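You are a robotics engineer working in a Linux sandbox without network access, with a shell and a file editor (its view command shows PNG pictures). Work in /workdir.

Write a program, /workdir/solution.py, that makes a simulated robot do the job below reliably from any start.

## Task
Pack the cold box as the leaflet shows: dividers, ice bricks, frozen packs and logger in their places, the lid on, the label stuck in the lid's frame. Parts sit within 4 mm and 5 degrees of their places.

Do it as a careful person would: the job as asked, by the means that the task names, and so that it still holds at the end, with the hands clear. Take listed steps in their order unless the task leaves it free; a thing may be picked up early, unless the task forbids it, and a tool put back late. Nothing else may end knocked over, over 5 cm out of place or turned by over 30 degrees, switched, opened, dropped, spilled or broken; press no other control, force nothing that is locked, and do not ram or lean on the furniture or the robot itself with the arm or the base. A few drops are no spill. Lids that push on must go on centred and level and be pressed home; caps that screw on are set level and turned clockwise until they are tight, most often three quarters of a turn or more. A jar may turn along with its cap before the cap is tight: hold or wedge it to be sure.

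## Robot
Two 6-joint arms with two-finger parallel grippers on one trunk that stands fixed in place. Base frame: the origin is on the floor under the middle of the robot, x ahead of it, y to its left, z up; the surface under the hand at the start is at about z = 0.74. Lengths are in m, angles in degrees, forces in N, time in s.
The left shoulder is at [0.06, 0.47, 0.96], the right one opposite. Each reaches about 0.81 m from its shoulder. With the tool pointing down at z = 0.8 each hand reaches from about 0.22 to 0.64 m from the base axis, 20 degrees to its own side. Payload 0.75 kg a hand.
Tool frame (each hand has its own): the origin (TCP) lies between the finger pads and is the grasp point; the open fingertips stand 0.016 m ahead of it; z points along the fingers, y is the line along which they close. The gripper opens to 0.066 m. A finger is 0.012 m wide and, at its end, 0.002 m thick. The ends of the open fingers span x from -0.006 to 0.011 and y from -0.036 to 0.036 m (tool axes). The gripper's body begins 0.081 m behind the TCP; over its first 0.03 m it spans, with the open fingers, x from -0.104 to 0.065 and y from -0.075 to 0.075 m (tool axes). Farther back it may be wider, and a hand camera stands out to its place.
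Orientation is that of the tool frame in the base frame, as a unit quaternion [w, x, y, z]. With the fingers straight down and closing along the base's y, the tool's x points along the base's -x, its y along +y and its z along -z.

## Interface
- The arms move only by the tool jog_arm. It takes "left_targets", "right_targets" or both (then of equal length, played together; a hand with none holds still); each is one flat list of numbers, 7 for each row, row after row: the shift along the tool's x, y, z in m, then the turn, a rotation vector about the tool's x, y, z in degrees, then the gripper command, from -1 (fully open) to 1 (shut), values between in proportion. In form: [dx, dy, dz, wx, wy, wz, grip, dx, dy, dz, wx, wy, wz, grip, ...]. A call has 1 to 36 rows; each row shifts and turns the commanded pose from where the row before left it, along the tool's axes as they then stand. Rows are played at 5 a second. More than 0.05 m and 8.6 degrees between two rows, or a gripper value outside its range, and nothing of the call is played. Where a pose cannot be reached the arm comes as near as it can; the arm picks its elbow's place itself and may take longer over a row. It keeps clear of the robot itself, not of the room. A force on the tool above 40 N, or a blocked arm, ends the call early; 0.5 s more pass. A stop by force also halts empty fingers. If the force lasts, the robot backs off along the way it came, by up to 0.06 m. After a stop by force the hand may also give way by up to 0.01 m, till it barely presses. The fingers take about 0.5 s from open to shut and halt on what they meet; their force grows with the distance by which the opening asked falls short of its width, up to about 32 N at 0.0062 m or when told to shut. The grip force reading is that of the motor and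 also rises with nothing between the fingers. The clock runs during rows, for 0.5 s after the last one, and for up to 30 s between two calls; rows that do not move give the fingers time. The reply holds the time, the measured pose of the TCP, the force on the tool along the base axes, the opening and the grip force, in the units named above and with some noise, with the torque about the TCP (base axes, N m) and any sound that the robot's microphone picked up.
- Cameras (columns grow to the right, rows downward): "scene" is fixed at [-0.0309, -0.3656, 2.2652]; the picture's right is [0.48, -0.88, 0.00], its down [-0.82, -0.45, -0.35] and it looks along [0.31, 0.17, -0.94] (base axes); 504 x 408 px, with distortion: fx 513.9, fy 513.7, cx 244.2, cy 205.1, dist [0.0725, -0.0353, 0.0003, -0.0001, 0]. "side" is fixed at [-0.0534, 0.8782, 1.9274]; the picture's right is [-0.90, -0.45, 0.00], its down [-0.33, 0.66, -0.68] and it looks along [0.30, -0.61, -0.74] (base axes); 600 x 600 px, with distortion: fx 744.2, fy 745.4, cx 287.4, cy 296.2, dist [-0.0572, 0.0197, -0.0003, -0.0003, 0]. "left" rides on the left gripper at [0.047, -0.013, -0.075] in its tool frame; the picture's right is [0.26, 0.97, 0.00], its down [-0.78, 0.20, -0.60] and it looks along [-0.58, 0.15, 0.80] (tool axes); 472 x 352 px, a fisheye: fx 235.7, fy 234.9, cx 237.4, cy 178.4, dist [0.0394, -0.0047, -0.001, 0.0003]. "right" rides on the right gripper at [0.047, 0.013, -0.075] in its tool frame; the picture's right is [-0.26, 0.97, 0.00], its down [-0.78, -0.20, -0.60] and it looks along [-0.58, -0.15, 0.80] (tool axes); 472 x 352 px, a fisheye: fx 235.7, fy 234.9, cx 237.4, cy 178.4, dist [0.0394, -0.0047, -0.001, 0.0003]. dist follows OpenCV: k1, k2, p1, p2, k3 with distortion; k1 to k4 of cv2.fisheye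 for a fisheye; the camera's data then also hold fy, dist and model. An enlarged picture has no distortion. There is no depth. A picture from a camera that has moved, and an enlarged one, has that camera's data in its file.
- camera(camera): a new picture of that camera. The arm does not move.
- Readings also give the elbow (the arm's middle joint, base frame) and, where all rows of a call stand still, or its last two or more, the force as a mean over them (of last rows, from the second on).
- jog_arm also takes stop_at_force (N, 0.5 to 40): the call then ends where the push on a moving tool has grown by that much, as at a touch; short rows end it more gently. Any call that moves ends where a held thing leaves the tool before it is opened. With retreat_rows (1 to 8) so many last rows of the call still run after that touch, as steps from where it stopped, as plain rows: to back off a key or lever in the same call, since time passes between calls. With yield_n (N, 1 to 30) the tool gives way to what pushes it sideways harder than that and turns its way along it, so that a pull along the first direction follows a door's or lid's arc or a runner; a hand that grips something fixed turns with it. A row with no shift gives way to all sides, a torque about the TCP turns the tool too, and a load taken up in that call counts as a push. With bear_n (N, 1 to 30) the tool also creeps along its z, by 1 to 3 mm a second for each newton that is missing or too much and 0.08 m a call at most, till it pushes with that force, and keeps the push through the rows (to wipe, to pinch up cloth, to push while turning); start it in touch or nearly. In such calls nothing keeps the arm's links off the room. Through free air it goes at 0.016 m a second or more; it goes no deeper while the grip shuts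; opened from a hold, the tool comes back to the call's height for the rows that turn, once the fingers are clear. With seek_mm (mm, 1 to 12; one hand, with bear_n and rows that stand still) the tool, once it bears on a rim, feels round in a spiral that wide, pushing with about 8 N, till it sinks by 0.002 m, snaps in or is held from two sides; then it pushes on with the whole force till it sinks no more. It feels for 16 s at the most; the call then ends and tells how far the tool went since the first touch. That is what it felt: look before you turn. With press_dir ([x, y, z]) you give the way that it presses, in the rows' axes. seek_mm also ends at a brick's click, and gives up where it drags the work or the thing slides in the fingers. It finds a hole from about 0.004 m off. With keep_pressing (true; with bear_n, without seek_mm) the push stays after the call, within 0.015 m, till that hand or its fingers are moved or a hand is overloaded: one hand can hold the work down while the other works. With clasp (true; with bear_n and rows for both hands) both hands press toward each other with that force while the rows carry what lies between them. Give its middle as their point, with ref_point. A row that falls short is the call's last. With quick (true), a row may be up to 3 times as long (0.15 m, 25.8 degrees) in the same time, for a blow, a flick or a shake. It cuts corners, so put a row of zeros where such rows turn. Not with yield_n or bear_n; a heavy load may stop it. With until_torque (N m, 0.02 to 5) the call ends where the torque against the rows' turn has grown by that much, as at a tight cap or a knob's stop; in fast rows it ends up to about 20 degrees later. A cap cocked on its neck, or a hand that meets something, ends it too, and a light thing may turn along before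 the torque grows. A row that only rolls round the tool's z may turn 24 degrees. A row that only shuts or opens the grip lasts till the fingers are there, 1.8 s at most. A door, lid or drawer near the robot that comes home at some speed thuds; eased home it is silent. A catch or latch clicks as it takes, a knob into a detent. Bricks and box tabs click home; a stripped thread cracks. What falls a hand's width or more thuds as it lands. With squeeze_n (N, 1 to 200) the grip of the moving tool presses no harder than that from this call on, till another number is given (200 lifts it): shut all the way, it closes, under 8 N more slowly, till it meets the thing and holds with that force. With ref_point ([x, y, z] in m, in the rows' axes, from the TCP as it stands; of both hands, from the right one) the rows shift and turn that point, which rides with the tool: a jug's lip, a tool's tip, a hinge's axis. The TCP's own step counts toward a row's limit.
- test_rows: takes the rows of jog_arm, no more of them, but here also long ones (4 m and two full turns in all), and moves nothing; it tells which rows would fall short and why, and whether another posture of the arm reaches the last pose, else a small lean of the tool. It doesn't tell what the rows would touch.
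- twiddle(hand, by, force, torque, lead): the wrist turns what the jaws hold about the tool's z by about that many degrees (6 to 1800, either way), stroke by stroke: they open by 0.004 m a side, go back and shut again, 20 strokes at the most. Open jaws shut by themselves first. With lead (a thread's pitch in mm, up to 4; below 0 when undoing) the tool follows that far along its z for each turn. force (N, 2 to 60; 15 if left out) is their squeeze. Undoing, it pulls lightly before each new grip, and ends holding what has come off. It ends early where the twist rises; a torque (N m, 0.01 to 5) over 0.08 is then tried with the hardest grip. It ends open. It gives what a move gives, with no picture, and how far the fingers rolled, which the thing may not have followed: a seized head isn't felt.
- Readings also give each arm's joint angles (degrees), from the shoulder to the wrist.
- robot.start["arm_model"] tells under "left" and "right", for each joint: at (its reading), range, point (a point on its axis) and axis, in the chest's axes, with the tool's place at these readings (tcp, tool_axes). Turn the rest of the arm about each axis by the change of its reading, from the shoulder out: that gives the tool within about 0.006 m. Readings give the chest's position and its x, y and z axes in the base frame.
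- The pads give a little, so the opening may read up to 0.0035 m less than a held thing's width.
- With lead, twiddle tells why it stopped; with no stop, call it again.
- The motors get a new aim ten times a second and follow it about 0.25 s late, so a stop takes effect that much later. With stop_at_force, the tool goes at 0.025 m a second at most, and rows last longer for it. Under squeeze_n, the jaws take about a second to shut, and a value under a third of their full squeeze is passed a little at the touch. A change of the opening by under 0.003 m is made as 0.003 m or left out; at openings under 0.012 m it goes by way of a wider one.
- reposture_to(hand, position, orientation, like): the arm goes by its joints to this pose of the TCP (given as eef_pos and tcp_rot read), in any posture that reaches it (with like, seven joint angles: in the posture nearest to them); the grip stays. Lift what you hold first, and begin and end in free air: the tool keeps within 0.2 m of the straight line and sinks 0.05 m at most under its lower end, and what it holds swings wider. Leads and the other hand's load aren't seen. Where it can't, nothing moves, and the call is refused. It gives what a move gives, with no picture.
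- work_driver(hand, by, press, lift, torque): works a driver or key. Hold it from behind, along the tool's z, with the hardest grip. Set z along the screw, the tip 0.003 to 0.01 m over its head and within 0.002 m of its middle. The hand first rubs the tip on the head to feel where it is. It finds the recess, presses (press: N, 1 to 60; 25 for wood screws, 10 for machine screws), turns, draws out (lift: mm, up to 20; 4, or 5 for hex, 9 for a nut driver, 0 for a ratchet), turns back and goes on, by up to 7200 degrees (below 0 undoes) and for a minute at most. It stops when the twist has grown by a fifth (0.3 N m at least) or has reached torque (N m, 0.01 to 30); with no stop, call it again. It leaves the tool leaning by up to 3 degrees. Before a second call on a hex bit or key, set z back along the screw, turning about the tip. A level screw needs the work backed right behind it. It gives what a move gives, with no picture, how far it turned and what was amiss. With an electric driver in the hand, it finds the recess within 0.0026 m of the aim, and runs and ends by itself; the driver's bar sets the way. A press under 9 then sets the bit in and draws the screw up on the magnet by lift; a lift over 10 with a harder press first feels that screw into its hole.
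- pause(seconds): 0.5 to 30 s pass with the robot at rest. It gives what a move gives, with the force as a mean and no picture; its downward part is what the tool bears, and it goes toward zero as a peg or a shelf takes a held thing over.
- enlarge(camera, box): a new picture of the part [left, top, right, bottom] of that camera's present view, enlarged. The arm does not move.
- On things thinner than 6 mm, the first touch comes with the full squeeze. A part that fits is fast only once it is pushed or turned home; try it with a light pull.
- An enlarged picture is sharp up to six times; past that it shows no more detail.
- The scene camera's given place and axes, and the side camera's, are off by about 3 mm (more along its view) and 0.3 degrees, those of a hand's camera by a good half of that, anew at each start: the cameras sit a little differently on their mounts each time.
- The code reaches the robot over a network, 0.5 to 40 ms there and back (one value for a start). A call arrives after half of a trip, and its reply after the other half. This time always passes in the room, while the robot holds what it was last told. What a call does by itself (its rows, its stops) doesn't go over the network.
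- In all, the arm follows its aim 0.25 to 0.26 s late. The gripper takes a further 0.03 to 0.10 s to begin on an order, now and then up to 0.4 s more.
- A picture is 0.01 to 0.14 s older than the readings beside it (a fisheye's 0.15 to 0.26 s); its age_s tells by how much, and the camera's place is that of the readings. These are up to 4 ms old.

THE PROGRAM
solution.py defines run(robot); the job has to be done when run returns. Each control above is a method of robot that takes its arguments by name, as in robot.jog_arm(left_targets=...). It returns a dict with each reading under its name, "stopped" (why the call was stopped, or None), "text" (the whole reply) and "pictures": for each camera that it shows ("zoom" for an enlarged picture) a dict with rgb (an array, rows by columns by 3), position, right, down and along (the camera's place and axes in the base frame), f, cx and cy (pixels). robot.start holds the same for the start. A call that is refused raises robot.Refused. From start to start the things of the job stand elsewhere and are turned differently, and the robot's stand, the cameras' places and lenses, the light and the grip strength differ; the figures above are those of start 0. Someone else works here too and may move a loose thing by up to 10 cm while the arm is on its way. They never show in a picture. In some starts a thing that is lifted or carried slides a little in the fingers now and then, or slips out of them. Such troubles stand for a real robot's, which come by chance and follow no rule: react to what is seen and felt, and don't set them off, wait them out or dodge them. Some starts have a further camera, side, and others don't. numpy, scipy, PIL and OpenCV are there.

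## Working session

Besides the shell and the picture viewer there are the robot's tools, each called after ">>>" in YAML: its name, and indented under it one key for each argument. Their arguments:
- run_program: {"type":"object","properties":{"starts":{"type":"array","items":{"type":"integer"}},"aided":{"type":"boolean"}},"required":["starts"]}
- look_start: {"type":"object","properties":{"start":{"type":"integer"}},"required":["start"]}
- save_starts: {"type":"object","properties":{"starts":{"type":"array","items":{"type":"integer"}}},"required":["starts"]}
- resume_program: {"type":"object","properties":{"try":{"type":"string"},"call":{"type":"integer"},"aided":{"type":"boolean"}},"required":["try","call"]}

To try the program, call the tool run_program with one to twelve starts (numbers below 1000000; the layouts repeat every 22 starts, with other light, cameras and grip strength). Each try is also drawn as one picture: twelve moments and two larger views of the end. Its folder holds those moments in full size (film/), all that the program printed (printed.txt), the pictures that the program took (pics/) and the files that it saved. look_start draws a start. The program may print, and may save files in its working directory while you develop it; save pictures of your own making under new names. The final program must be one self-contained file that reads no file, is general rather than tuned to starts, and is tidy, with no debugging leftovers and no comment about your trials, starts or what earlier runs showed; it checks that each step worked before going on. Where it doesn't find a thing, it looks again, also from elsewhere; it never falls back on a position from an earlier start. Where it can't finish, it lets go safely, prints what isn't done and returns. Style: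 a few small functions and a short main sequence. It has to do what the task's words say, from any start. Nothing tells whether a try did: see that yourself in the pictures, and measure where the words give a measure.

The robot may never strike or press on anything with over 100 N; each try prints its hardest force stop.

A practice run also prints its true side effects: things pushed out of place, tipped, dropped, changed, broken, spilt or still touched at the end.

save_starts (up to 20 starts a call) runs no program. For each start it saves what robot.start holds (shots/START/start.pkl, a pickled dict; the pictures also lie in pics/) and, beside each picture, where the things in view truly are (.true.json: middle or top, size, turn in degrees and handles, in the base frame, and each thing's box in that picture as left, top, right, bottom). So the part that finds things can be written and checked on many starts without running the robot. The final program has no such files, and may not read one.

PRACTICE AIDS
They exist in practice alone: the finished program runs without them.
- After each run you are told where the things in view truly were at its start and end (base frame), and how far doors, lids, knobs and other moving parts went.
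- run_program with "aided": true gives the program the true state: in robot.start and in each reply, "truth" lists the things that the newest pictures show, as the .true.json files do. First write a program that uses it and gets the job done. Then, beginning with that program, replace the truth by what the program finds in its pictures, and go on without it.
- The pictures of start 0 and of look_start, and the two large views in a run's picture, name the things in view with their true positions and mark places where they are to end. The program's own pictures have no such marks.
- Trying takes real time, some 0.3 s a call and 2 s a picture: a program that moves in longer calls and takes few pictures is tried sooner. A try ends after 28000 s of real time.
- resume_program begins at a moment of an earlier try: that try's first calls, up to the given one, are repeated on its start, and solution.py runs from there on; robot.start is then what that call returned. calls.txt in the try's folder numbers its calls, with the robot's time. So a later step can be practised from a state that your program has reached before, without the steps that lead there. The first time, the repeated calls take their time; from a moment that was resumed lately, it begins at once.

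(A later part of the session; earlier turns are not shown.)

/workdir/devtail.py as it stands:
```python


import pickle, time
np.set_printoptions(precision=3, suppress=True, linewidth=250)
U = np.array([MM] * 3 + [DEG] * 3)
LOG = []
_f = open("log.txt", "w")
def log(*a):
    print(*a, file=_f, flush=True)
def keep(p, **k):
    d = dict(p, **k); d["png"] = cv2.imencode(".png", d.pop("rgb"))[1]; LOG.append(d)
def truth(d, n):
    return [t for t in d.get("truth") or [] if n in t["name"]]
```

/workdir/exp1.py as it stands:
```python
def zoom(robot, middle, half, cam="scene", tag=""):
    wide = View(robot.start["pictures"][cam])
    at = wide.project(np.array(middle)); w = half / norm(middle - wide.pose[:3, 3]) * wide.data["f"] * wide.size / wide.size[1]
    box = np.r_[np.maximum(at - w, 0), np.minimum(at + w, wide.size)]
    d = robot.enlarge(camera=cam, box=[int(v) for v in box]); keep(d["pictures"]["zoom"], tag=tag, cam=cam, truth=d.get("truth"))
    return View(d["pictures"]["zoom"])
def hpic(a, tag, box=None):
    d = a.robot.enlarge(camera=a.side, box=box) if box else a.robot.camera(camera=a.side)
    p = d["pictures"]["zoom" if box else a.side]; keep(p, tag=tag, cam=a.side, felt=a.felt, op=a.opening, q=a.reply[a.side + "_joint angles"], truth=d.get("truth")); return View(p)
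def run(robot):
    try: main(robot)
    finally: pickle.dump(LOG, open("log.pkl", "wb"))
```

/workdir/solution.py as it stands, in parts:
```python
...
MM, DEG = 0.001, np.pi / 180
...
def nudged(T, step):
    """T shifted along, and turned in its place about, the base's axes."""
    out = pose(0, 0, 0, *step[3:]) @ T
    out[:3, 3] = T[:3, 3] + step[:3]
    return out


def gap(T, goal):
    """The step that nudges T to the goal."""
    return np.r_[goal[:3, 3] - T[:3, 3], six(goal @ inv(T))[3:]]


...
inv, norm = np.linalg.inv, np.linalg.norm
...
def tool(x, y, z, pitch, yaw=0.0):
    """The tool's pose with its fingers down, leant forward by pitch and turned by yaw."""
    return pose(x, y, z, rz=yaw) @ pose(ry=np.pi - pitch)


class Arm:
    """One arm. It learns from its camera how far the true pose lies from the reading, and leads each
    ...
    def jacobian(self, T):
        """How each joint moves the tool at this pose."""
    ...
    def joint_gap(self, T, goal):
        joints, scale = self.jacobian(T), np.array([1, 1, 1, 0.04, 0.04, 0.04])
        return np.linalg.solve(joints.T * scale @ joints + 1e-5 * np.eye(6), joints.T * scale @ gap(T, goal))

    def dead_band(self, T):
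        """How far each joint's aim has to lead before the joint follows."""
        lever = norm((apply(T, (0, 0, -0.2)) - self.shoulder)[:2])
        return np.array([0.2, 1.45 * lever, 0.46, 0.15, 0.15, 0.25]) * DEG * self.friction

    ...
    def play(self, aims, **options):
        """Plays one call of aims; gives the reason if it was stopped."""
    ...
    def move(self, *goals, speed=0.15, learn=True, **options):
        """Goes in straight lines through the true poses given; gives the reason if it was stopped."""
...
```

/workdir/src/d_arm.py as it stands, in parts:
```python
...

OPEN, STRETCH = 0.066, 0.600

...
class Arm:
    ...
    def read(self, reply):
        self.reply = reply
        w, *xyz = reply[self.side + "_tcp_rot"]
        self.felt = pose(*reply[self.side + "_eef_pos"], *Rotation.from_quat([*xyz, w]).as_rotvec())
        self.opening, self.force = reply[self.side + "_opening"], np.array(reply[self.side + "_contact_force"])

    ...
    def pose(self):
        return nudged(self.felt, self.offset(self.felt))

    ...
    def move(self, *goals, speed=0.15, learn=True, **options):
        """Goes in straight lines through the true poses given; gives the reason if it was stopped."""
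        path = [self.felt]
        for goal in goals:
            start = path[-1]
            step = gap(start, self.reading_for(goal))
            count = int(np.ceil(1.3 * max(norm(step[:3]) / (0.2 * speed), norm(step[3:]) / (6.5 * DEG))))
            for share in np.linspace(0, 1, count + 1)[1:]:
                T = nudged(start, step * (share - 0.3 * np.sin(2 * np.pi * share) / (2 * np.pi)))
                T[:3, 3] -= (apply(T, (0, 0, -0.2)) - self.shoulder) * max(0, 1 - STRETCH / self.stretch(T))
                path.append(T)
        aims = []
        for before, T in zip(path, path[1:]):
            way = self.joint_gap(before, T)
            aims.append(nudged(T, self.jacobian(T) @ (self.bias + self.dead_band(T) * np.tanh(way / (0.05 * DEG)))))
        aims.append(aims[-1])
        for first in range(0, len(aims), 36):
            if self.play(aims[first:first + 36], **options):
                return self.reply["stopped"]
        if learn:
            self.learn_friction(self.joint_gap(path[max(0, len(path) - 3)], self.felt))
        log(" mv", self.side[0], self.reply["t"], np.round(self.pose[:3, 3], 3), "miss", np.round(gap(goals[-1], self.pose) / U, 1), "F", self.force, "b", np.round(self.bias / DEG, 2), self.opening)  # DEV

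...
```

```bash
cd /workdir; cut -c1-170 runs/007*/log.txt | head -60
```

```text
 mv l 2.6 [0.17 0.17 1.03] miss [-0.5  0.1 -0.2  0.  -0.2  0.3] F [ 0.6 -9.2  1.7] b [ 0.21 -0.15  0.01 -0.18 -0.26  0.46] 0.0661
 mv r 5.1 [ 0.17  -0.171  1.03 ] miss [ 0.  -0.6 -0.3  0.1 -0.7  0.1] F [0.3 8.8 0.9] b [-0.37  0.08 -0.46  0.72  0.03 -0.59] 0.0661
box [416.  -8. 905.   0.   0.   0.]
 mv l 9.3 [0.387 0.044 0.981] miss [ 0.7  2.  -4.1  0.2  0.6  0.2] F [-6.4 11.6 -3. ] b [-0.11 -0.28 -0.38  0.26 -0.08  0.3 ] 0.0661
 grip l 0.0299 0.0
 mv l 12.6 [0.398 0.112 1.006] miss [ 2.2 -0.2  0.6 -0.1 -0.  -0.3] F [-10.4  10.2  -4. ] b [-0.31  0.84  0.16  0.33 -0.21 -0.26] 0.0661
 mv l 13.5 [0.397 0.112 1.004] miss [ 0.9 -0.4 -1.4  0.1 -0.   0.1] F [ 2.9 -2.3  3.4] b [-0.31  0.59  0.3   0.33 -0.21 -0.14] 0.0661
 mv l 14.5 [0.395 0.112 1.001] miss [-0.6  0.  -4.2  0.3  0.4 -0.1] F [ 7.3 -7.9  3.3] b [-0.31 -1.15  0.07  0.33 -0.21 -0.22] 0.0661
 mv l 15.4 [0.396 0.112 1.011] miss [ 0.2  0.4  6.2 -0.4 -0.6  0.2] F [ 2.5 -3.7 -2.2] b [-0.31 -0.53  0.23  0.08 -0.21  0.06] 0.0661
 mv l 16.5 [0.395 0.112 1.005] miss [-1.3  0.   0.4 -0.2  0.1  0.2] F [ 0.9 -1.1  4.7] b [-0.31 -0.24 -0.16  0.28  0.02  0.32] 0.0661
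 mv l 17.4 [0.395 0.112 1.005] miss [-0.6 -0.4 -0.4  0.1  0.2 -0.1] F [-10.1  10.6  -4.5] b [-0.31 -0.38 -0.    0.34 -0.21  0.26] 0.0661
 mv l 20.0 [ 0.393 -0.032  1.014] miss [-3.4 -4.4 -1.3  0.5 -0.2 -0.8] F [-6.4 17.7 -3.8] b [ 0.21 -0.94  0.66  0.15 -0.08 -0.28] 0.0661
 mv l 21.1 [ 0.397 -0.027  1.015] miss [ 1.4  0.9 -0.2  0.2  0.3  0.3] F [  7.2 -20.4   2.5] b [ 0.01 -1.33  1.47  0.48 -1.02 -0.7 ] 0.0661
 mv l 22.0 [ 0.398 -0.027  1.015] miss [ 1.6  1.4 -0.4  0.  -0.2  0. ] F [  5.6 -15.    1.6] b [-0.16 -1.07  0.84  0.27 -0.59 -0.53] 0.0661
 mv l 22.9 [ 0.395 -0.028  1.014] miss [-1.   0.4 -0.6  0.  -0.  -0.1] F [-3.7  9.3 -2.2] b [-0.07 -0.8   0.25  0.18 -0.35 -0.33] 0.0661
 mv l 23.8 [ 0.395 -0.029  1.016] miss [-1.1 -0.7  1.4 -0.2  0.1 -0.1] F [-7.7 18.6 -3.8] b [ 0.   -0.7   0.36  0.34 -0.39 -0.37] 0.0661
 mv l 24.8 [ 0.396 -0.029  1.015] miss [-0.3 -0.6  0.1 -0.1 -0.  -0. ] F [-0.5 -3.6  4.2] b [ 0.04 -0.74  0.4   0.34 -0.39 -0.37] 0.0661
 mv l 28.9 [0.416 0.045 1.015] miss [-0.3  2.6  0.4 -0.   0.1  0.6] F [-11.4   8.1  -2. ] b [-0.07 -0.19 -0.37  0.25  0.03  0.02] 0.0661
 mv l 29.8 [0.416 0.042 1.015] miss [ 0.   0.1  0.2  0.1  0.1 -0. ] F [-9.1  8.7 -3.1] b [-0.09 -0.23 -0.24  0.21 -0.17  0.11] 0.0661
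 mv l 35.0 [0.386 0.091 1.005] miss [-0.3 -0.9  0.4  0.2  0.2 -0.3] F [-7.  13.1 -4.6] b [ 0.16 -0.42  0.18  0.33 -0.48 -0.37] 0.0661
 mv l 35.9 [0.388 0.092 1.005] miss [ 2.2  0.   0.2 -0.2 -0.   0.1] F [  7.8 -12.4   2.3] b [-0.15 -0.56  0.47  0.44 -0.36 -0.45] 0.0661
 mv l 36.8 [0.385 0.093 1.004] miss [-1.1  1.1 -0.7  0.1 -0.3  0.3] F [  9.2 -13.3   1.7] b [ 0.02 -0.31 -0.16  0.07 -0.2   0.24] 0.0661
 mv l 37.7 [0.385 0.092 1.005] miss [-0.8 -0.2  0.2  0.   0.2 -0.2] F [-7.4 12.6 -3.5] b [ 0.06 -0.27 -0.14  0.23 -0.29  0.06] 0.0661
 mv l 38.6 [0.386 0.092 1.004] miss [ 0.2 -0.4 -0.5 -0.   0.2 -0. ] F [-2.4  3.5  0.5] b [-0.07 -0.67  0.67  0.38 -0.34 -0.08] 0.0661
 mv l 42.2 [0.325 0.402 0.967] miss [-5.2 -0.1 -2.7 -0.7 -0.1  0. ] F [ 5.5 -6.2  1.1] b [ 0.14  0.41 -0.58  0.76  0.16  0.26] 0.0661
 mv l 43.3 [0.33  0.404 0.97 ] miss [-0.3  1.9 -0.3  0.4  0.1  0. ] F [-5.1  4.3 -2.7] b [-0.13  0.5  -0.66  0.67 -0.02 -0.1 ] 0.0661
 mv l 44.2 [0.33 0.4  0.97] miss [-0.4 -1.7  0.4 -0.4  0.1  0.1] F [-3.2  2.2 -1.8] b [ 0.14  0.5  -0.52  0.95 -0.14  0.2 ] 0.0661
 mv l 45.1 [0.331 0.402 0.97 ] miss [ 0.6 -0.3  0.  -0.2 -0.2 -0.2] F [ 1.9 -3.3  2.6] b [-0.04  0.5  -0.6   1.13  0.28 -0.12] 0.0661
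 mv l 46.0 [0.329 0.402 0.969] miss [-0.7  0.  -0.7  0.4  0.1 -0.1] F [-2.1  3.  -3.6] b [ 0.31  0.5  -0.64  0.61  0.01  0.29] 0.0661
 mv l 47.0 [0.33  0.402 0.971] miss [ 0.5  0.2  0.8 -0.1  0.1  0.1] F [-3.2 -1.  -4.9] b [ 0.06  0.5  -0.4   1.03 -0.09 -0.16] 0.0661
 mv l 48.1 [0.328 0.4   0.933] miss [-1.5 -1.7  1.4 -0.3 -0.3 -0.2] F [2.2 0.4 3.8] b [ 0.56  1.08 -0.59  1.03 -0.2   0.14] 0.0661
 mv l 49.0 [0.33  0.402 0.932] miss [ 0.2 -0.3  0.   0.2  0.2 -0.3] F [-7.   1.5 -3. ] b [ 0.55  0.94 -0.42  1.52 -0.36 -0.5 ] 0.0661
 mv l 49.9 [0.331 0.402 0.932] miss [ 0.9  0.1 -0.4 -0.2 -0.2  0.3] F [ 3.3 -4.5  1.4] b [ 0.23  0.76 -0.46  1.12 -0.04  0.19] 0.0661
 mv l 50.8 [0.33  0.402 0.932] miss [ 0.5 -0.4 -0.2  0.1 -0.1 -0.2] F [ 2.4 -1.3 -3.5] b [ 0.25  0.63 -0.46  0.98  0.13  0.13] 0.0661
 mv l 52.0 [0.329 0.403 0.968] miss [-1.2  1.2 -1.5  0.2  0.2 -0.2] F [-1.9 -1.6 -6.1] b [-0.19  0.77 -0.78  1.18  0.2  -0.42] 0.0661
 mv l 54.5 [0.33  0.209 0.971] miss [ 2.2 -0.8  1.4  0.3 -0.6 -0. ] F [-2.4  8.2 -1.6] b [-0.1   0.51 -0.47  0.34  0.   -0.08] 0.0661
 mv l 55.4 [0.328 0.208 0.97 ] miss [ 0.3 -1.6 -0.3 -0.1 -0.1  0.1] F [ 4.8 -7.  -1.2] b [-0.01  0.26 -0.27  0.25  0.04  0.23] 0.0661
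 mv l 56.3 [0.328 0.21  0.97 ] miss [-0.4  0.2 -0.5 -0.2 -0.1 -0.1] F [ 3.7 -8.6 -0.5] b [-0.01  0.41 -0.56  0.15  0.62  0.45] 0.0661
 mv l 57.5 [0.329 0.21  0.934] miss [ 0.7 -0.2  1.5  0.4 -0.  -0.4] F [ 0.6 -1.2  3.7] b [-0.01  0.44 -0.29  0.25  0.32 -0.3 ] 0.0661
 mv l 58.4 [0.328 0.21  0.931] miss [ 0.3 -0.4 -0.8 -0.  -0.1  0.1] F [ 1.7 -2.5  3.3] b [ 0.1   0.08 -0.27  0.07  0.38  0.04] 0.0661
 mv l 59.5 [0.327 0.211 0.97 ] miss [-0.9  1.2  0.1  0.3  0.6  0.7] F [-0.1  0.  -7.1] b [-0.09 -0.02  0.1   0.79 -0.49 -0.16] 0.0661
 mv l 62.8 [0.553 0.368 0.964] miss [-2.4 -0.4 -5.6 -0.1  0.6 -0.1] F [-10.    2.4  -2.1] b [-0.09 -0.17 -0.61  1.1   0.21 -0.25] 0.0661
 mv l 64.0 [0.556 0.369 0.97 ] miss [ 0.3  0.3  0.   0.1  0.2 -0.1] F [-0.9 -0.6 -3.5] b [-0.34 -0.22 -0.36  1.3  -0.08 -1.04] 0.0661
 mv l 65.1 [0.556 0.368 0.926] miss [ 0.2 -0.5  0.3 -0.4 -0.2  0.1] F [ 1.5 -0.6  4.1] b [-0.34 -0.14 -0.47  1.44  0.24 -0.85] 0.0661
 mv l 66.0 [0.555 0.369 0.926] miss [-0.6  0.1 -0.3  0.3  0.4  0.1] F [-10.    2.6  -0.7] b [-0.15 -0.29 -0.25  1.45 -0.35 -0.91] 0.0661
 mv l 66.9 [0.556 0.368 0.925] miss [ 0.2 -0.7 -0.6 -0.4  0.1  0. ] F [10.8 -5.2 -2.2] b [-0.22 -0.33 -0.22  2.   -0.15 -1.15] 0.0661
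 mv l 67.8 [0.556 0.369 0.926] miss [ 1.   0.5  0.1  0.3 -0.4  0.1] F [ 9.5 -1.7 -1.9] b [-0.14 -0.33 -0.22  1.09  0.05 -0.34] 0.0661
 mv l 68.8 [0.554 0.368 0.925] miss [-1.2 -0.  -1.4 -0.2  0.4  0.3] F [-0.8  0.2 -5.5] b [-0.14 -0.38 -0.22  1.55 -0.29 -0.39] 0.0661
 mv l 69.7 [0.556 0.367 0.926] miss [ 0.1 -1.4 -0.5 -0.3  0.1 -0.1] F [ 6.4 -1.7 -2.8] b [-0.14 -0.4  -0.22  2.   -0.12 -1.12] 0.0661
 mv l 70.8 [0.556 0.369 0.97 ] miss [-0.   0.7 -0.1  0.  -0.   0.3] F [-1.7  0.3 -5.2] b [-0.14 -0.41 -0.25  1.76 -0.17 -0.73] 0.0661
 mv l 72.7 [0.583 0.257 0.971] miss [ 1.8  1.2  1.1  0.5 -0.5  0.1] F [-11.3   8.5  -1. ] b [-0.12 -0.54 -0.03  0.92 -0.26 -0.35] 0.0661
 mv l 73.7 [0.582 0.254 0.97 ] miss [ 0.1 -1.5 -0.5 -0.4  0.2 -0.1] F [12.  -8.5 -0.3] b [-0.12 -0.66  0.16  1.41 -0.26 -0.58] 0.0661
 mv l 74.6 [0.581 0.257 0.969] miss [-0.7  1.9 -0.7  0.3 -0.   0.3] F [12.6 -8.1  1.4] b [-0.12 -0.54 -0.2   0.99 -0.26 -0.11] 0.0661
 mv l 75.5 [0.582 0.255 0.972] miss [ 0.7 -0.4  1.6 -0.1 -0.3 -0.1] F [-8.5  3.7 -1.1] b [-0.12 -0.47 -0.11  0.9  -0.11 -0.17] 0.0661
 mv l 76.4 [0.58  0.255 0.969] miss [-1.2 -0.1 -0.8 -0.1  0.4  0.2] F [-2.2  1.8  1.7] b [-0.12 -0.55 -0.08  1.28 -0.47 -0.17] 0.0661
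 mv l 77.3 [0.582 0.256 0.969] miss [ 0.1 -0.  -0.7  0.1 -0.1 -0.2] F [ 6.6 -4.3 -0.5] b [-0.12 -0.55 -0.42  1.09 -0.12 -0.17] 0.0661
 mv l 78.5 [0.582 0.256 0.93 ] miss [ 0.3  0.5  3.8 -0.1 -0.7 -0.3] F [ 1.8 -0.8  4.6] b [-0.12  0.04 -0.94  0.51  0.48  0.08] 0.0661
 mv l 79.4 [0.581 0.255 0.924] miss [-0.2 -0.5 -1.6  0.1  0.5  0. ] F [-12.8   7.1  -0.1] b [-0.12 -0.26 -0.58  0.98  0.08 -0.32] 0.0661
 mv l 80.3 [0.582 0.255 0.926] miss [ 0.7 -0.1 -0.5  0.4  0.  -0.1] F [10.9 -7.1 -2.4] b [ 0.16 -0.51 -0.27  0.75 -0.19 -0.45] 0.0661
 mv l 81.2 [0.583 0.256 0.926] miss [ 1.1  1.   0.  -0.6 -0.   0.4] F [12.1 -7.7 -1. ] b [-0.16 -0.5  -0.23  1.21  0.07 -0.33] 0.0661
```

```bash
cd /workdir; cp solution.py collect1.py; cat src/*.py devtail.py exp1.py - > solution.py <<'EOF'
def main(robot):
    L, R = Arm(robot, "left"), Arm(robot, "right")
    R.move(tool(0.17, -0.17, 1.03, 40 * DEG))
    a = L; G = tool(0.39, 0.05, 1.01, 35 * DEG); a.move(G); a.move(G); A = a.aim; F0 = a.felt; J = a.jacobian(G)
    for j in range(6):
        out = []; oth = 0
        st = [0.07, 0.15, 0.12, 0.1, 0.1, 0.12][j]
        for k in [*range(0, 12), *range(10, -12, -1), *range(-10, 1)]:
            b = a.felt
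            a.play([nudged(A, J[:, j] * k * st * DEG)]); d = a.joint_gap(F0, a.felt) / DEG
            out.append("%.2f" % d[j]); oth = np.maximum(oth, abs(a.joint_gap(b, a.felt) / DEG))
        log("joint", j, st, " ".join(out), oth)
    up = nudged(G, np.array([0, 0, 0.015, 0, 0, 0]))
    for rep in range(4):
        a.play([nudged(A, np.array([0.002, 0.002, 0.004, 0, 0, 0]) * k) for k in (1, 2, 3, 4, 4, 3, 2, 1, 0.5, 0, 0)]); log("rep", gap(A, a.felt) / U)
    band = a.dead_band(G); rng = np.random.default_rng(0)
    for amps in ([1.8, -1.5, 1.2, -1.0, 0.8, -0.6, 0], [1.6, 1.6, -1.35, -1.35, 1.15, 1.15, -1, -1, 0.85, 0.85, -0.7, -0.7, 0]):
      for rep in range(6):
        A2 = nudged(A, rng.normal(size=6) * U * [1, 1, 1, 0.3, 0.3, 0.3])
        a.play([nudged(A2, J @ band * k) for k in amps]); log("dither", gap(A2, a.felt) / U, a.force)
EOF
```

```text
(no output)
```

>>> run_program:
  starts: [1,2]
  aided: true

```text
start 1: the program ran to its end; ended at 242 s after 289 calls; force stops 0; side effects: none; picture: runs/008_start1/film.png
truly, at the start (base frame, m): card divider middle [0.395, -0.287, 0.799], turned -81.0 degrees; card divider middle [0.402, -0.326, 0.799], turned -81.0 degrees; card divider middle [0.408, -0.366, 0.799], turned -81.0 degrees; card divider middle [0.414, -0.405, 0.799], turned -81.0 degrees; card divider middle [0.42, -0.445, 0.799], turned -81.0 degrees; card divider middle [0.427, -0.484, 0.799], turned -81.0 degrees; ice brick middle [0.575, 0.373, 0.805], turned -77.0 degrees; ice brick middle [0.588, 0.316, 0.805], turned -77.0 degrees; ice brick middle [0.601, 0.26, 0.805], turned -77.0 degrees; frozen portion pack middle [0.35, 0.403, 0.808], turned -87.0 degrees; frozen portion pack middle [0.349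, 0.339, 0.808], turned -87.0 degrees; frozen portion pack middle [0.348, 0.275, 0.808], turned -87.0 degrees; frozen portion pack middle [0.348, 0.211, 0.808], turned -87.0 degrees; temperature logger middle [0.571, -0.296, 0.782], turned -87.0 degrees; cold box lid middle [0.663, 0.037, 0.765], turned -86.0 degrees; shipping label middle [0.595, -0.41, 0.815], turned -89.0 degrees
truly, at the end (base frame, m): card divider middle [0.395, -0.287, 0.799], turned -81.0 degrees; card divider middle [0.402, -0.326, 0.799], turned -81.0 degrees; card divider middle [0.408, -0.366, 0.799], turned -81.0 degrees; card divider middle [0.414, -0.405, 0.799], turned -81.0 degrees; card divider middle [0.42, -0.445, 0.799], turned -81.0 degrees; card divider middle [0.427, -0.484, 0.799], turned -81.0 degrees; ice brick middle [0.575, 0.373, 0.805], turned -77.0 degrees; ice brick middle [0.588, 0.316, 0.805], turned -77.0 degrees; ice brick middle [0.601, 0.26, 0.805], turned -77.0 degrees; frozen portion pack middle [0.35, 0.403, 0.808], turned -87.0 degrees; frozen portion pack middle [0.349, 0.339, 0.808], turned -87.0 degrees; frozen portion pack middle [0.348, 0.275, 0.808], turned -87.0 degrees; frozen portion pack middle [0.348, 0.211, 0.808], turned -87.0 degrees; temperature logger middle [0.571, -0.296, 0.782], turned -87.0 degrees; cold box lid middle [0.663, 0.037, 0.765], turned -86.0 degrees; shipping label middle [0.595, -0.41, 0.815], turned -89.0 degrees

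start 2: the program ran to its end; ended at 247 s after 289 calls; force stops 0; side effects: none; picture: runs/008_start2/film.png
truly, at the start (base frame, m): card divider middle [0.424, -0.283, 0.799], turned -114.0 degrees; card divider middle [0.408, -0.319, 0.799], turned -114.0 degrees; card divider middle [0.392, -0.356, 0.799], turned -114.0 degrees; card divider middle [0.376, -0.393, 0.799], turned -114.0 degrees; card divider middle [0.36, -0.429, 0.799], turned -114.0 degrees; card divider middle [0.344, -0.466, 0.799], turned -114.0 degrees; ice brick middle [0.554, 0.326, 0.805], turned -77.0 degrees; ice brick middle [0.567, 0.27, 0.805], turned -77.0 degrees; ice brick middle [0.581, 0.213, 0.805], turned -77.0 degrees; frozen portion pack middle [0.357, 0.396, 0.808], turned -83.0 degrees; frozen portion pack middle [0.361, 0.332, 0.808], turned -83.0 degrees; frozen portion pack middle [0.365, 0.268, 0.808], turned -83.0 degrees; frozen portion pack middle [0.369, 0.204, 0.808], turned -83.0 degrees; temperature logger middle [0.604, -0.217, 0.782], turned -58.0 degrees; cold box lid middle [0.651, -0.015, 0.765], turned -90.0 degrees; shipping label middle [0.585, -0.422, 0.815], turned -103.0 degrees
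truly, at the end (base frame, m): card divider middle [0.424, -0.283, 0.799], turned -114.0 degrees; card divider middle [0.408, -0.319, 0.799], turned -114.0 degrees; card divider middle [0.392, -0.356, 0.799], turned -114.0 degrees; card divider middle [0.376, -0.393, 0.799], turned -114.0 degrees; card divider middle [0.36, -0.429, 0.799], turned -114.0 degrees; card divider middle [0.344, -0.466, 0.799], turned -114.0 degrees; ice brick middle [0.554, 0.326, 0.805], turned -77.0 degrees; ice brick middle [0.567, 0.27, 0.805], turned -77.0 degrees; ice brick middle [0.581, 0.213, 0.805], turned -77.0 degrees; frozen portion pack middle [0.357, 0.396, 0.808], turned -83.0 degrees; frozen portion pack middle [0.361, 0.332, 0.808], turned -83.0 degrees; frozen portion pack middle [0.365, 0.268, 0.808], turned -83.0 degrees; frozen portion pack middle [0.369, 0.204, 0.808], turned -83.0 degrees; temperature logger middle [0.604, -0.217, 0.782], turned -58.0 degrees; cold box lid middle [0.651, -0.015, 0.765], turned -90.0 degrees; shipping label middle [0.585, -0.422, 0.815], turned -103.0 degrees
```

```bash
cd /workdir; tail -n +4 runs/008*/log.txt; tail -n +4 runs/009*/log.txt
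```

```text
==> runs/008_start1/log.txt <==
joint 0 0.07 -0.04 -0.05 -0.05 -0.05 -0.06 -0.05 -0.04 -0.04 -0.01 0.25 0.34 0.40 0.41 0.42 0.43 0.43 0.41 0.41 0.40 0.35 0.32 0.19 -0.06 -0.17 -0.25 -0.26 -0.38 -0.48 -0.51 -0.58 -0.60 -0.66 -0.68 -0.71 -0.71 -0.80 -0.77 -0.77 -0.76 -0.69 -0.65 -0.67 -0.63 -0.57 -0.52 [0.253 0.16  0.268 0.227 0.465 0.182]
joint 1 0.15 -0.65 -0.51 -0.60 -0.60 -0.60 -0.59 -0.56 -0.53 -0.63 -0.37 -0.15 -0.02 -0.07 -0.08 -0.01 -0.01 0.01 0.05 -0.00 -0.01 0.04 -0.02 0.00 -0.05 -0.25 -0.20 -0.68 -0.68 -0.81 -0.86 -1.03 -1.51 -1.51 -1.51 -1.56 -1.56 -1.58 -1.65 -1.65 -1.60 -1.60 -1.60 -1.61 -1.57 -1.54 [0.054 0.468 0.194 0.31  0.463 0.299]
joint 2 0.12 -0.11 -0.01 0.12 0.27 0.30 0.28 0.30 0.81 0.73 0.68 0.88 0.89 0.90 0.97 0.97 0.97 0.88 0.50 0.42 0.51 0.34 0.28 0.02 -0.07 -0.18 -0.14 -0.16 -0.19 -0.71 -0.74 -1.05 -1.01 -1.07 -1.14 -1.19 -1.23 -1.16 -0.95 -1.07 -0.83 -0.60 -0.57 -0.64 -0.50 -0.04 [0.065 0.136 0.538 0.426 0.518 0.388]
joint 3 0.1 0.19 0.32 0.32 0.32 0.32 0.17 0.91 0.91 0.91 0.92 1.03 1.03 1.03 1.16 1.16 1.20 0.99 0.99 1.00 1.00 0.35 0.16 0.15 0.16 0.16 -0.10 -0.10 -0.09 -0.20 -0.18 -0.34 -0.59 -0.59 -0.73 -0.73 -0.81 -0.89 -0.89 -0.81 -0.78 -0.78 -0.50 -0.27 -0.28 -0.28 [0.075 0.099 0.238 0.74  0.368 0.298]
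joint 4 0.1 -0.07 -0.19 -0.03 0.11 -0.02 -0.03 -0.03 0.54 0.56 0.49 0.50 0.55 0.72 0.81 0.82 0.85 0.81 0.44 0.44 0.28 0.28 -0.22 -0.16 0.02 0.02 -0.86 -0.85 -0.85 -0.85 -0.85 -1.29 -1.09 -1.09 -1.05 -1.04 -1.05 -1.04 -1.06 -1.08 -1.03 -0.93 -0.94 -1.07 -0.05 -0.03 [0.051 0.131 0.296 0.362 1.032 0.279]
joint 5 0.12 -0.36 -0.35 -0.23 -0.23 -0.23 -0.23 -0.23 0.28 0.14 0.25 0.27 0.28 0.28 0.28 0.29 0.29 0.31 0.29 0.29 0.29 0.30 -0.23 -0.23 -0.24 -0.24 -0.24 -0.13 -0.62 -0.63 -0.63 -0.64 -1.14 -1.16 -1.22 -1.16 -1.16 -1.21 -1.22 -1.22 -1.19 -1.19 -0.76 -0.75 -0.75 -0.74 [0.035 0.09  0.189 0.17  0.422 0.539]
rep [ 1.422  0.218  2.75  -0.08   0.274  0.374]
rep [ 1.922  0.718  2.75  -0.08   0.274  0.374]
rep [ 1.622  0.718  2.65  -0.08   0.274  0.374]
rep [ 1.522  1.018  2.25  -0.08   0.274  0.374]
dither [ 1.596  0.55  -2.09   0.067  0.178  0.087] [ 1.5 -2.4  0.5]
dither [-0.282 -0.229 -6.846  0.695  0.562 -0.114] [ 1.8 -3.9 -0.8]
dither [ 0.247  0.337 -7.304  0.717  0.541  0.174] [ 2.7 -7.3  0. ]
dither [-0.889  0.576 -4.221  0.523  0.217  0.123] [ 1.9 -3.8  0.1]
dither [-0.581 -0.576 -5.406  0.484  0.294 -0.2  ] [ 2.9 -5.6  1. ]
dither [-0.768  1.327 -3.891  0.447  0.463  0.369] [-2.2  4.8 -3.7]
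dither [-0.624 -0.652 -2.034 -0.022  0.292  0.213] [ 5.5 -9.4  2.3]
dither [-0.724 -0.163 -6.514  0.483  0.31  -0.189] [ 1.7 -2.6 -0.3]
dither [-0.179  0.803 -2.607  0.245  0.387  0.283] [-1.9  3.1 -2.2]
dither [-0.089  1.723 -3.08   0.361  0.371  0.429] [-3.9  7.5 -3. ]
dither [-0.341  0.088 -1.589  0.247  0.167 -0.093] [ 3.1 -6.7  2.9]
dither [-0.261  1.498 -2.483  0.219  0.376  0.529] [-5.5 11.2 -3.4]

==> runs/008_start2/log.txt <==
joint 0 0.07 0.03 0.14 0.25 0.38 0.38 0.50 0.66 0.66 0.66 0.79 0.79 0.92 0.95 0.95 0.97 0.97 0.97 0.96 0.95 0.77 0.70 0.70 0.68 0.65 0.66 0.61 0.50 0.37 0.22 0.16 0.17 0.14 0.08 -0.14 -0.15 -0.16 -0.16 -0.16 -0.15 -0.13 -0.14 -0.07 -0.02 0.08 0.18 [0.216 0.139 0.35  0.241 0.45  0.149]
joint 1 0.15 -0.66 -0.60 -0.59 -0.57 -0.58 -0.57 -0.54 -0.52 -0.37 0.08 0.08 0.14 0.14 0.23 0.20 0.09 0.19 0.19 0.08 0.11 0.11 0.10 0.05 -0.19 -0.17 -0.29 -0.68 -0.82 -0.82 -1.00 -1.08 -1.23 -1.42 -1.72 -1.65 -1.69 -1.69 -1.71 -1.81 -1.66 -1.68 -1.71 -1.74 -1.62 -1.55 [0.085 0.432 0.29  0.267 0.446 0.364]
joint 2 0.12 -0.70 -0.69 -0.66 -0.30 -0.33 -0.16 -0.05 -0.17 0.19 0.28 0.52 0.72 0.78 0.65 0.70 0.66 0.50 0.34 0.02 -0.34 -0.43 -0.41 -0.42 -0.46 -0.47 -0.69 -1.19 -1.61 -1.77 -1.68 -1.79 -1.78 -1.67 -1.72 -1.73 -1.72 -1.77 -1.83 -1.79 -1.83 -1.71 -1.53 -1.34 -1.23 -1.31 [0.086 0.216 0.519 0.208 0.812 0.2  ]
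joint 3 0.1 -0.46 -0.19 -0.20 -0.19 -0.19 -0.19 -0.16 0.14 0.32 0.37 0.37 0.35 0.48 0.48 0.52 0.53 0.38 0.38 0.38 0.34 -0.30 -0.30 -0.30 -0.29 -0.42 -0.42 -0.42 -0.41 -1.11 -1.10 -1.10 -1.10 -1.37 -1.36 -1.36 -1.36 -1.35 -1.17 -1.17 -1.17 -0.93 -1.02 -0.82 -0.82 -0.86 [0.067 0.104 0.229 0.693 0.438 0.254]
joint 4 0.1 0.19 0.19 0.28 0.30 0.21 0.19 0.74 0.64 0.64 1.25 1.24 1.25 1.25 1.26 1.08 0.99 0.99 1.02 0.39 0.29 0.26 0.41 0.40 0.45 0.42 -0.05 0.02 0.03 -0.01 -0.33 -0.33 -1.13 -1.15 -1.11 -1.13 -1.13 -1.14 -1.10 -0.55 -0.57 -0.57 -0.57 -0.62 -0.43 -0.06 [0.051 0.079 0.213 0.252 0.815 0.176]
joint 5 0.12 0.34 0.34 0.34 0.35 0.56 0.47 0.56 0.58 0.57 0.80 1.02 0.99 0.99 1.01 1.02 1.08 1.09 1.16 1.19 1.21 0.73 0.73 0.73 0.69 0.11 0.10 0.09 0.02 -0.00 -0.23 -0.56 -0.56 -0.55 -0.53 -0.52 -0.51 -0.57 -0.57 -0.56 -0.31 -0.32 -0.27 -0.27 -0.27 -0.27 [0.051 0.121 0.21  0.269 0.412 0.585]
rep [2.687 1.906 0.356 0.013 0.158 0.283]
rep [ 3.587  2.106  1.356 -0.096  0.157  0.248]
rep [ 2.387  1.106  2.156 -0.24   0.157  0.323]
rep [ 2.587  0.906  3.056 -0.35   0.013  0.29 ]
dither [ 0.261  0.738 -3.184  0.127 -0.044  0.105] [ 1.9 -3.   0.6]
dither [-2.417  0.759 -4.24   0.462  0.343  0.052] [-3.7  4.4 -3.7]
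dither [ 0.312  3.025 -5.798  0.521  0.32   0.23 ] [ 0.9 -2.  -1.7]
dither [-1.325  1.964 -0.615  0.075  0.105  0.212] [-6.4 11.4 -4.5]
dither [-0.517  0.712 -3.4    0.324  0.294  0.108] [-3.1  3.1 -2.5]
dither [ 1.396  3.915 -5.384  0.758  0.208  0.345] [-2.7  4.7 -3.5]
dither [-0.859  0.936 -0.728 -0.067 -0.076  0.194] [-1.5  4.4 -0.5]
dither [ 0.341  0.525 -2.308  0.254  0.088 -0.022] [ 0.   0.1 -0.6]
dither [ 0.085  0.691 -3.801  0.266  0.159  0.051] [ 2.3 -4.   0.3]
dither [ 0.875 -0.389 -4.974  0.308  0.038  0.047] [  5.1 -10.8   2.8]
dither [ 0.923  0.476 -2.483  0.232  0.057  0.142] [-1.2  1.9 -1.7]
dither [-0.297  1.786 -2.277  0.163  0.136 -0.206] [-1.5  5.4 -2.2]tail: cannot open 'runs/009*/log.txt' for reading: No such file or directory
```

```bash
cd /workdir; python3 - <<'EOF'
s=open('src/d_arm.py').read()
s=s.replace('''        aims.append(aims[-1])
''','''        # The arm ignores tiny changes of its aim, so the last step is a larger one within the shoulder's dead band.
        swing = self.jacobian(path[-1])[:, 1]
        aims += [nudged(aims[-1], swing * np.copysign(WIG / norm(swing[:3]), -way[1])), aims[-1]]
''').replace('OPEN, STRETCH =','WIG = 5 * MM\nOPEN, STRETCH =')
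open('src/d_arm.py','w').write(s)
EOF
cat src/*.py devtail.py exp1.py - > solution.py <<'EOF'
def main(robot):
    global WIG
    L, R = Arm(robot, "left"), Arm(robot, "right")
    R.move(tool(0.17, -0.17, 1.03, 40 * DEG))
    a = L; G = tool(0.39, 0.05, 1.01, 35 * DEG); a.move(G); a.move(G); rng = np.random.default_rng(0)
    tip = inv(G) @ pose(0.41, 0.05, 0.91)
    for WIG, fr in ((0, 1), (0.005, 1), (0.005, 0.75), (0.005, 0.5), (0.009, 0.75)):
        a.friction = np.array([fr, 1, fr, fr, fr, fr]); E = []; S = []; M = []
        for rep in range(36):
            g = nudged(G, rng.normal(size=6) * U * [2, 2, 2, 0.5, 0.5, 0.5]); b = a.felt
            a.move(g, speed=0.02); E.append(gap(g @ tip, a.felt @ tip) / U); S.append(a.joint_gap(a.felt, a.aim) / DEG); M.append(a.joint_gap(b, a.felt) / DEG)
        S, M = np.array(S), np.array(M)
        log("RES", WIG, fr, np.sqrt(np.mean(np.square(E), 0)))
        log("RES   ", " | ".join("%.2f(%.2f) %.2f(%.2f)" % (S[M[:, j] > 0.12, j].mean(), S[M[:, j] > 0.12, j].std(), S[M[:, j] < -0.12, j].mean(), S[M[:, j] < -0.12, j].std()) for j in range(6)))
EOF
```

```text
(no output)
```

>>> run_program:
  starts: [1,2]
  aided: true

```text
start 1: the program ran to its end; ended at 255 s after 183 calls; force stops 0; side effects: none; picture: runs/009_start1/film.png
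truly, at the start (base frame, m): card divider middle [0.395, -0.287, 0.799], turned -81.0 degrees; card divider middle [0.402, -0.326, 0.799], turned -81.0 degrees; card divider middle [0.408, -0.366, 0.799], turned -81.0 degrees; card divider middle [0.414, -0.405, 0.799], turned -81.0 degrees; card divider middle [0.42, -0.445, 0.799], turned -81.0 degrees; card divider middle [0.427, -0.484, 0.799], turned -81.0 degrees; ice brick middle [0.575, 0.373, 0.805], turned -77.0 degrees; ice brick middle [0.588, 0.316, 0.805], turned -77.0 degrees; ice brick middle [0.601, 0.26, 0.805], turned -77.0 degrees; frozen portion pack middle [0.35, 0.403, 0.808], turned -87.0 degrees; frozen portion pack middle [0.349, 0.339, 0.808], turned -87.0 degrees; frozen portion pack middle [0.348, 0.275, 0.808], turned -87.0 degrees; frozen portion pack middle [0.348, 0.211, 0.808], turned -87.0 degrees; temperature logger middle [0.571, -0.296, 0.782], turned -87.0 degrees; cold box lid middle [0.663, 0.037, 0.765], turned -86.0 degrees; shipping label middle [0.595, -0.41, 0.815], turned -89.0 degrees
truly, at the end (base frame, m): card divider middle [0.395, -0.287, 0.799], turned -81.0 degrees; card divider middle [0.402, -0.326, 0.799], turned -81.0 degrees; card divider middle [0.408, -0.366, 0.799], turned -81.0 degrees; card divider middle [0.414, -0.405, 0.799], turned -81.0 degrees; card divider middle [0.42, -0.445, 0.799], turned -81.0 degrees; card divider middle [0.427, -0.484, 0.799], turned -81.0 degrees; ice brick middle [0.575, 0.373, 0.805], turned -77.0 degrees; ice brick middle [0.588, 0.316, 0.805], turned -77.0 degrees; ice brick middle [0.601, 0.26, 0.805], turned -77.0 degrees; frozen portion pack middle [0.35, 0.403, 0.808], turned -87.0 degrees; frozen portion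 pack middle [0.349, 0.339, 0.808], turned -87.0 degrees; frozen portion pack middle [0.348, 0.275, 0.808], turned -87.0 degrees; frozen portion pack middle [0.348, 0.211, 0.808], turned -87.0 degrees; temperature logger middle [0.571, -0.296, 0.782], turned -87.0 degrees; cold box lid middle [0.663, 0.037, 0.765], turned -86.0 degrees; shipping label middle [0.595, -0.41, 0.815], turned -89.0 degrees

start 2: the program ran to its end; ended at 253 s after 183 calls; force stops 0; side effects: none; picture: runs/009_start2/film.png
truly, at the start (base frame, m): card divider middle [0.424, -0.283, 0.799], turned -114.0 degrees; card divider middle [0.408, -0.319, 0.799], turned -114.0 degrees; card divider middle [0.392, -0.356, 0.799], turned -114.0 degrees; card divider middle [0.376, -0.393, 0.799], turned -114.0 degrees; card divider middle [0.36, -0.429, 0.799], turned -114.0 degrees; card divider middle [0.344, -0.466, 0.799], turned -114.0 degrees; ice brick middle [0.554, 0.326, 0.805], turned -77.0 degrees; ice brick middle [0.567, 0.27, 0.805], turned -77.0 degrees; ice brick middle [0.581, 0.213, 0.805], turned -77.0 degrees; frozen portion pack middle [0.357, 0.396, 0.808], turned -83.0 degrees; frozen portion pack middle [0.361, 0.332, 0.808], turned -83.0 degrees; frozen portion pack middle [0.365, 0.268, 0.808], turned -83.0 degrees; frozen portion pack middle [0.369, 0.204, 0.808], turned -83.0 degrees; temperature logger middle [0.604, -0.217, 0.782], turned -58.0 degrees; cold box lid middle [0.651, -0.015, 0.765], turned -90.0 degrees; shipping label middle [0.585, -0.422, 0.815], turned -103.0 degrees
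truly, at the end (base frame, m): card divider middle [0.424, -0.283, 0.799], turned -114.0 degrees; card divider middle [0.408, -0.319, 0.799], turned -114.0 degrees; card divider middle [0.392, -0.356, 0.799], turned -114.0 degrees; card divider middle [0.376, -0.393, 0.799], turned -114.0 degrees; card divider middle [0.36, -0.429, 0.799], turned -114.0 degrees; card divider middle [0.344, -0.466, 0.799], turned -114.0 degrees; ice brick middle [0.554, 0.326, 0.805], turned -77.0 degrees; ice brick middle [0.567, 0.27, 0.805], turned -77.0 degrees; ice brick middle [0.581, 0.213, 0.805], turned -77.0 degrees; frozen portion pack middle [0.357, 0.396, 0.808], turned -83.0 degrees; frozen portion pack middle [0.361, 0.332, 0.808], turned -83.0 degrees; frozen portion pack middle [0.365, 0.268, 0.808], turned -83.0 degrees; frozen portion pack middle [0.369, 0.204, 0.808], turned -83.0 degrees; temperature logger middle [0.604, -0.217, 0.782], turned -58.0 degrees; cold box lid middle [0.651, -0.015, 0.765], turned -90.0 degrees; shipping label middle [0.585, -0.422, 0.815], turned -103.0 degrees
```

```bash
cd /workdir; grep -h RES runs/009*/log.txt
```

```text
RES 0 1 [1.112 1.16  1.918 0.276 0.163 0.217]
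RES    0.25(0.10) -0.20(0.10) | 0.38(0.11) -1.12(0.18) | 0.49(0.33) -0.59(0.21) | 0.39(0.18) 0.09(0.15) | -0.11(0.20) -0.37(0.22) | 0.34(0.21) -0.31(0.23)
RES 0.005 1 [1.488 2.549 3.798 0.504 0.319 0.213]
RES    0.14(0.05) -0.27(0.08) | 0.41(0.12) -1.08(0.11) | 0.16(0.24) -0.39(0.21) | 0.29(0.12) 0.26(0.15) | -0.18(0.21) -0.24(0.17) | 0.21(0.16) -0.18(0.17)
RES 0.005 0.75 [1.215 1.358 2.62  0.34  0.253 0.234]
RES    0.01(0.07) -0.37(0.08) | 0.33(0.11) -1.18(0.13) | 0.42(0.18) -0.32(0.12) | 0.47(0.17) 0.26(0.11) | -0.22(0.13) -0.19(0.21) | 0.02(0.15) -0.36(0.23)
RES 0.005 0.5 [1.38  2.137 3.374 0.457 0.242 0.266]
RES    0.04(0.09) -0.41(0.06) | 0.34(0.16) -1.11(0.42) | 0.46(0.19) -0.26(0.19) | 0.37(0.15) 0.20(0.13) | -0.19(0.22) -0.26(0.19) | 0.08(0.22) -0.33(0.14)
RES 0.009 0.75 [1.291 1.522 3.801 0.436 0.306 0.215]
RES    0.01(0.06) -0.34(0.09) | 0.43(0.11) -1.08(0.28) | 0.40(0.21) -0.25(0.23) | 0.36(0.14) 0.27(0.14) | -0.22(0.20) -0.30(0.17) | -0.01(0.19) -0.35(0.15)
RES 0 1 [1.329 1.614 1.616 0.256 0.153 0.334]
RES    0.35(0.09) -0.23(0.13) | 0.46(0.17) -0.98(0.20) | 0.38(0.34) -0.69(0.35) | 0.06(0.16) -0.24(0.15) | 0.15(0.31) -0.14(0.23) | 0.35(0.18) -0.13(0.19)
RES 0.005 1 [1.387 1.899 3.734 0.511 0.298 0.295]
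RES    0.23(0.05) -0.23(0.05) | 0.47(0.15) -0.99(0.39) | 0.23(0.20) -0.49(0.21) | -0.01(0.11) -0.08(0.10) | 0.08(0.20) 0.00(0.18) | 0.17(0.15) 0.00(0.13)
RES 0.005 0.75 [1.452 1.804 2.255 0.347 0.25  0.31 ]
RES    0.33(0.09) -0.17(0.06) | 0.28(0.16) -1.11(0.17) | 0.35(0.20) -0.34(0.21) | -0.03(0.13) -0.19(0.17) | -0.02(0.22) -0.01(0.19) | 0.23(0.15) 0.04(0.16)
RES 0.005 0.5 [1.672 2.184 2.92  0.335 0.251 0.262]
RES    0.23(0.05) -0.16(0.07) | 0.37(0.13) -0.97(0.39) | 0.14(0.28) -0.54(0.25) | -0.08(0.16) -0.16(0.14) | 0.17(0.19) 0.13(0.21) | 0.31(0.19) 0.03(0.17)
RES 0.009 0.75 [1.673 1.581 3.435 0.448 0.29  0.261]
RES    0.22(0.07) -0.23(0.09) | 0.32(0.28) -0.98(0.36) | 0.06(0.25) -0.67(0.18) | -0.15(0.13) -0.21(0.15) | 0.32(0.16) 0.29(0.18) | 0.40(0.18) 0.15(0.22)
```

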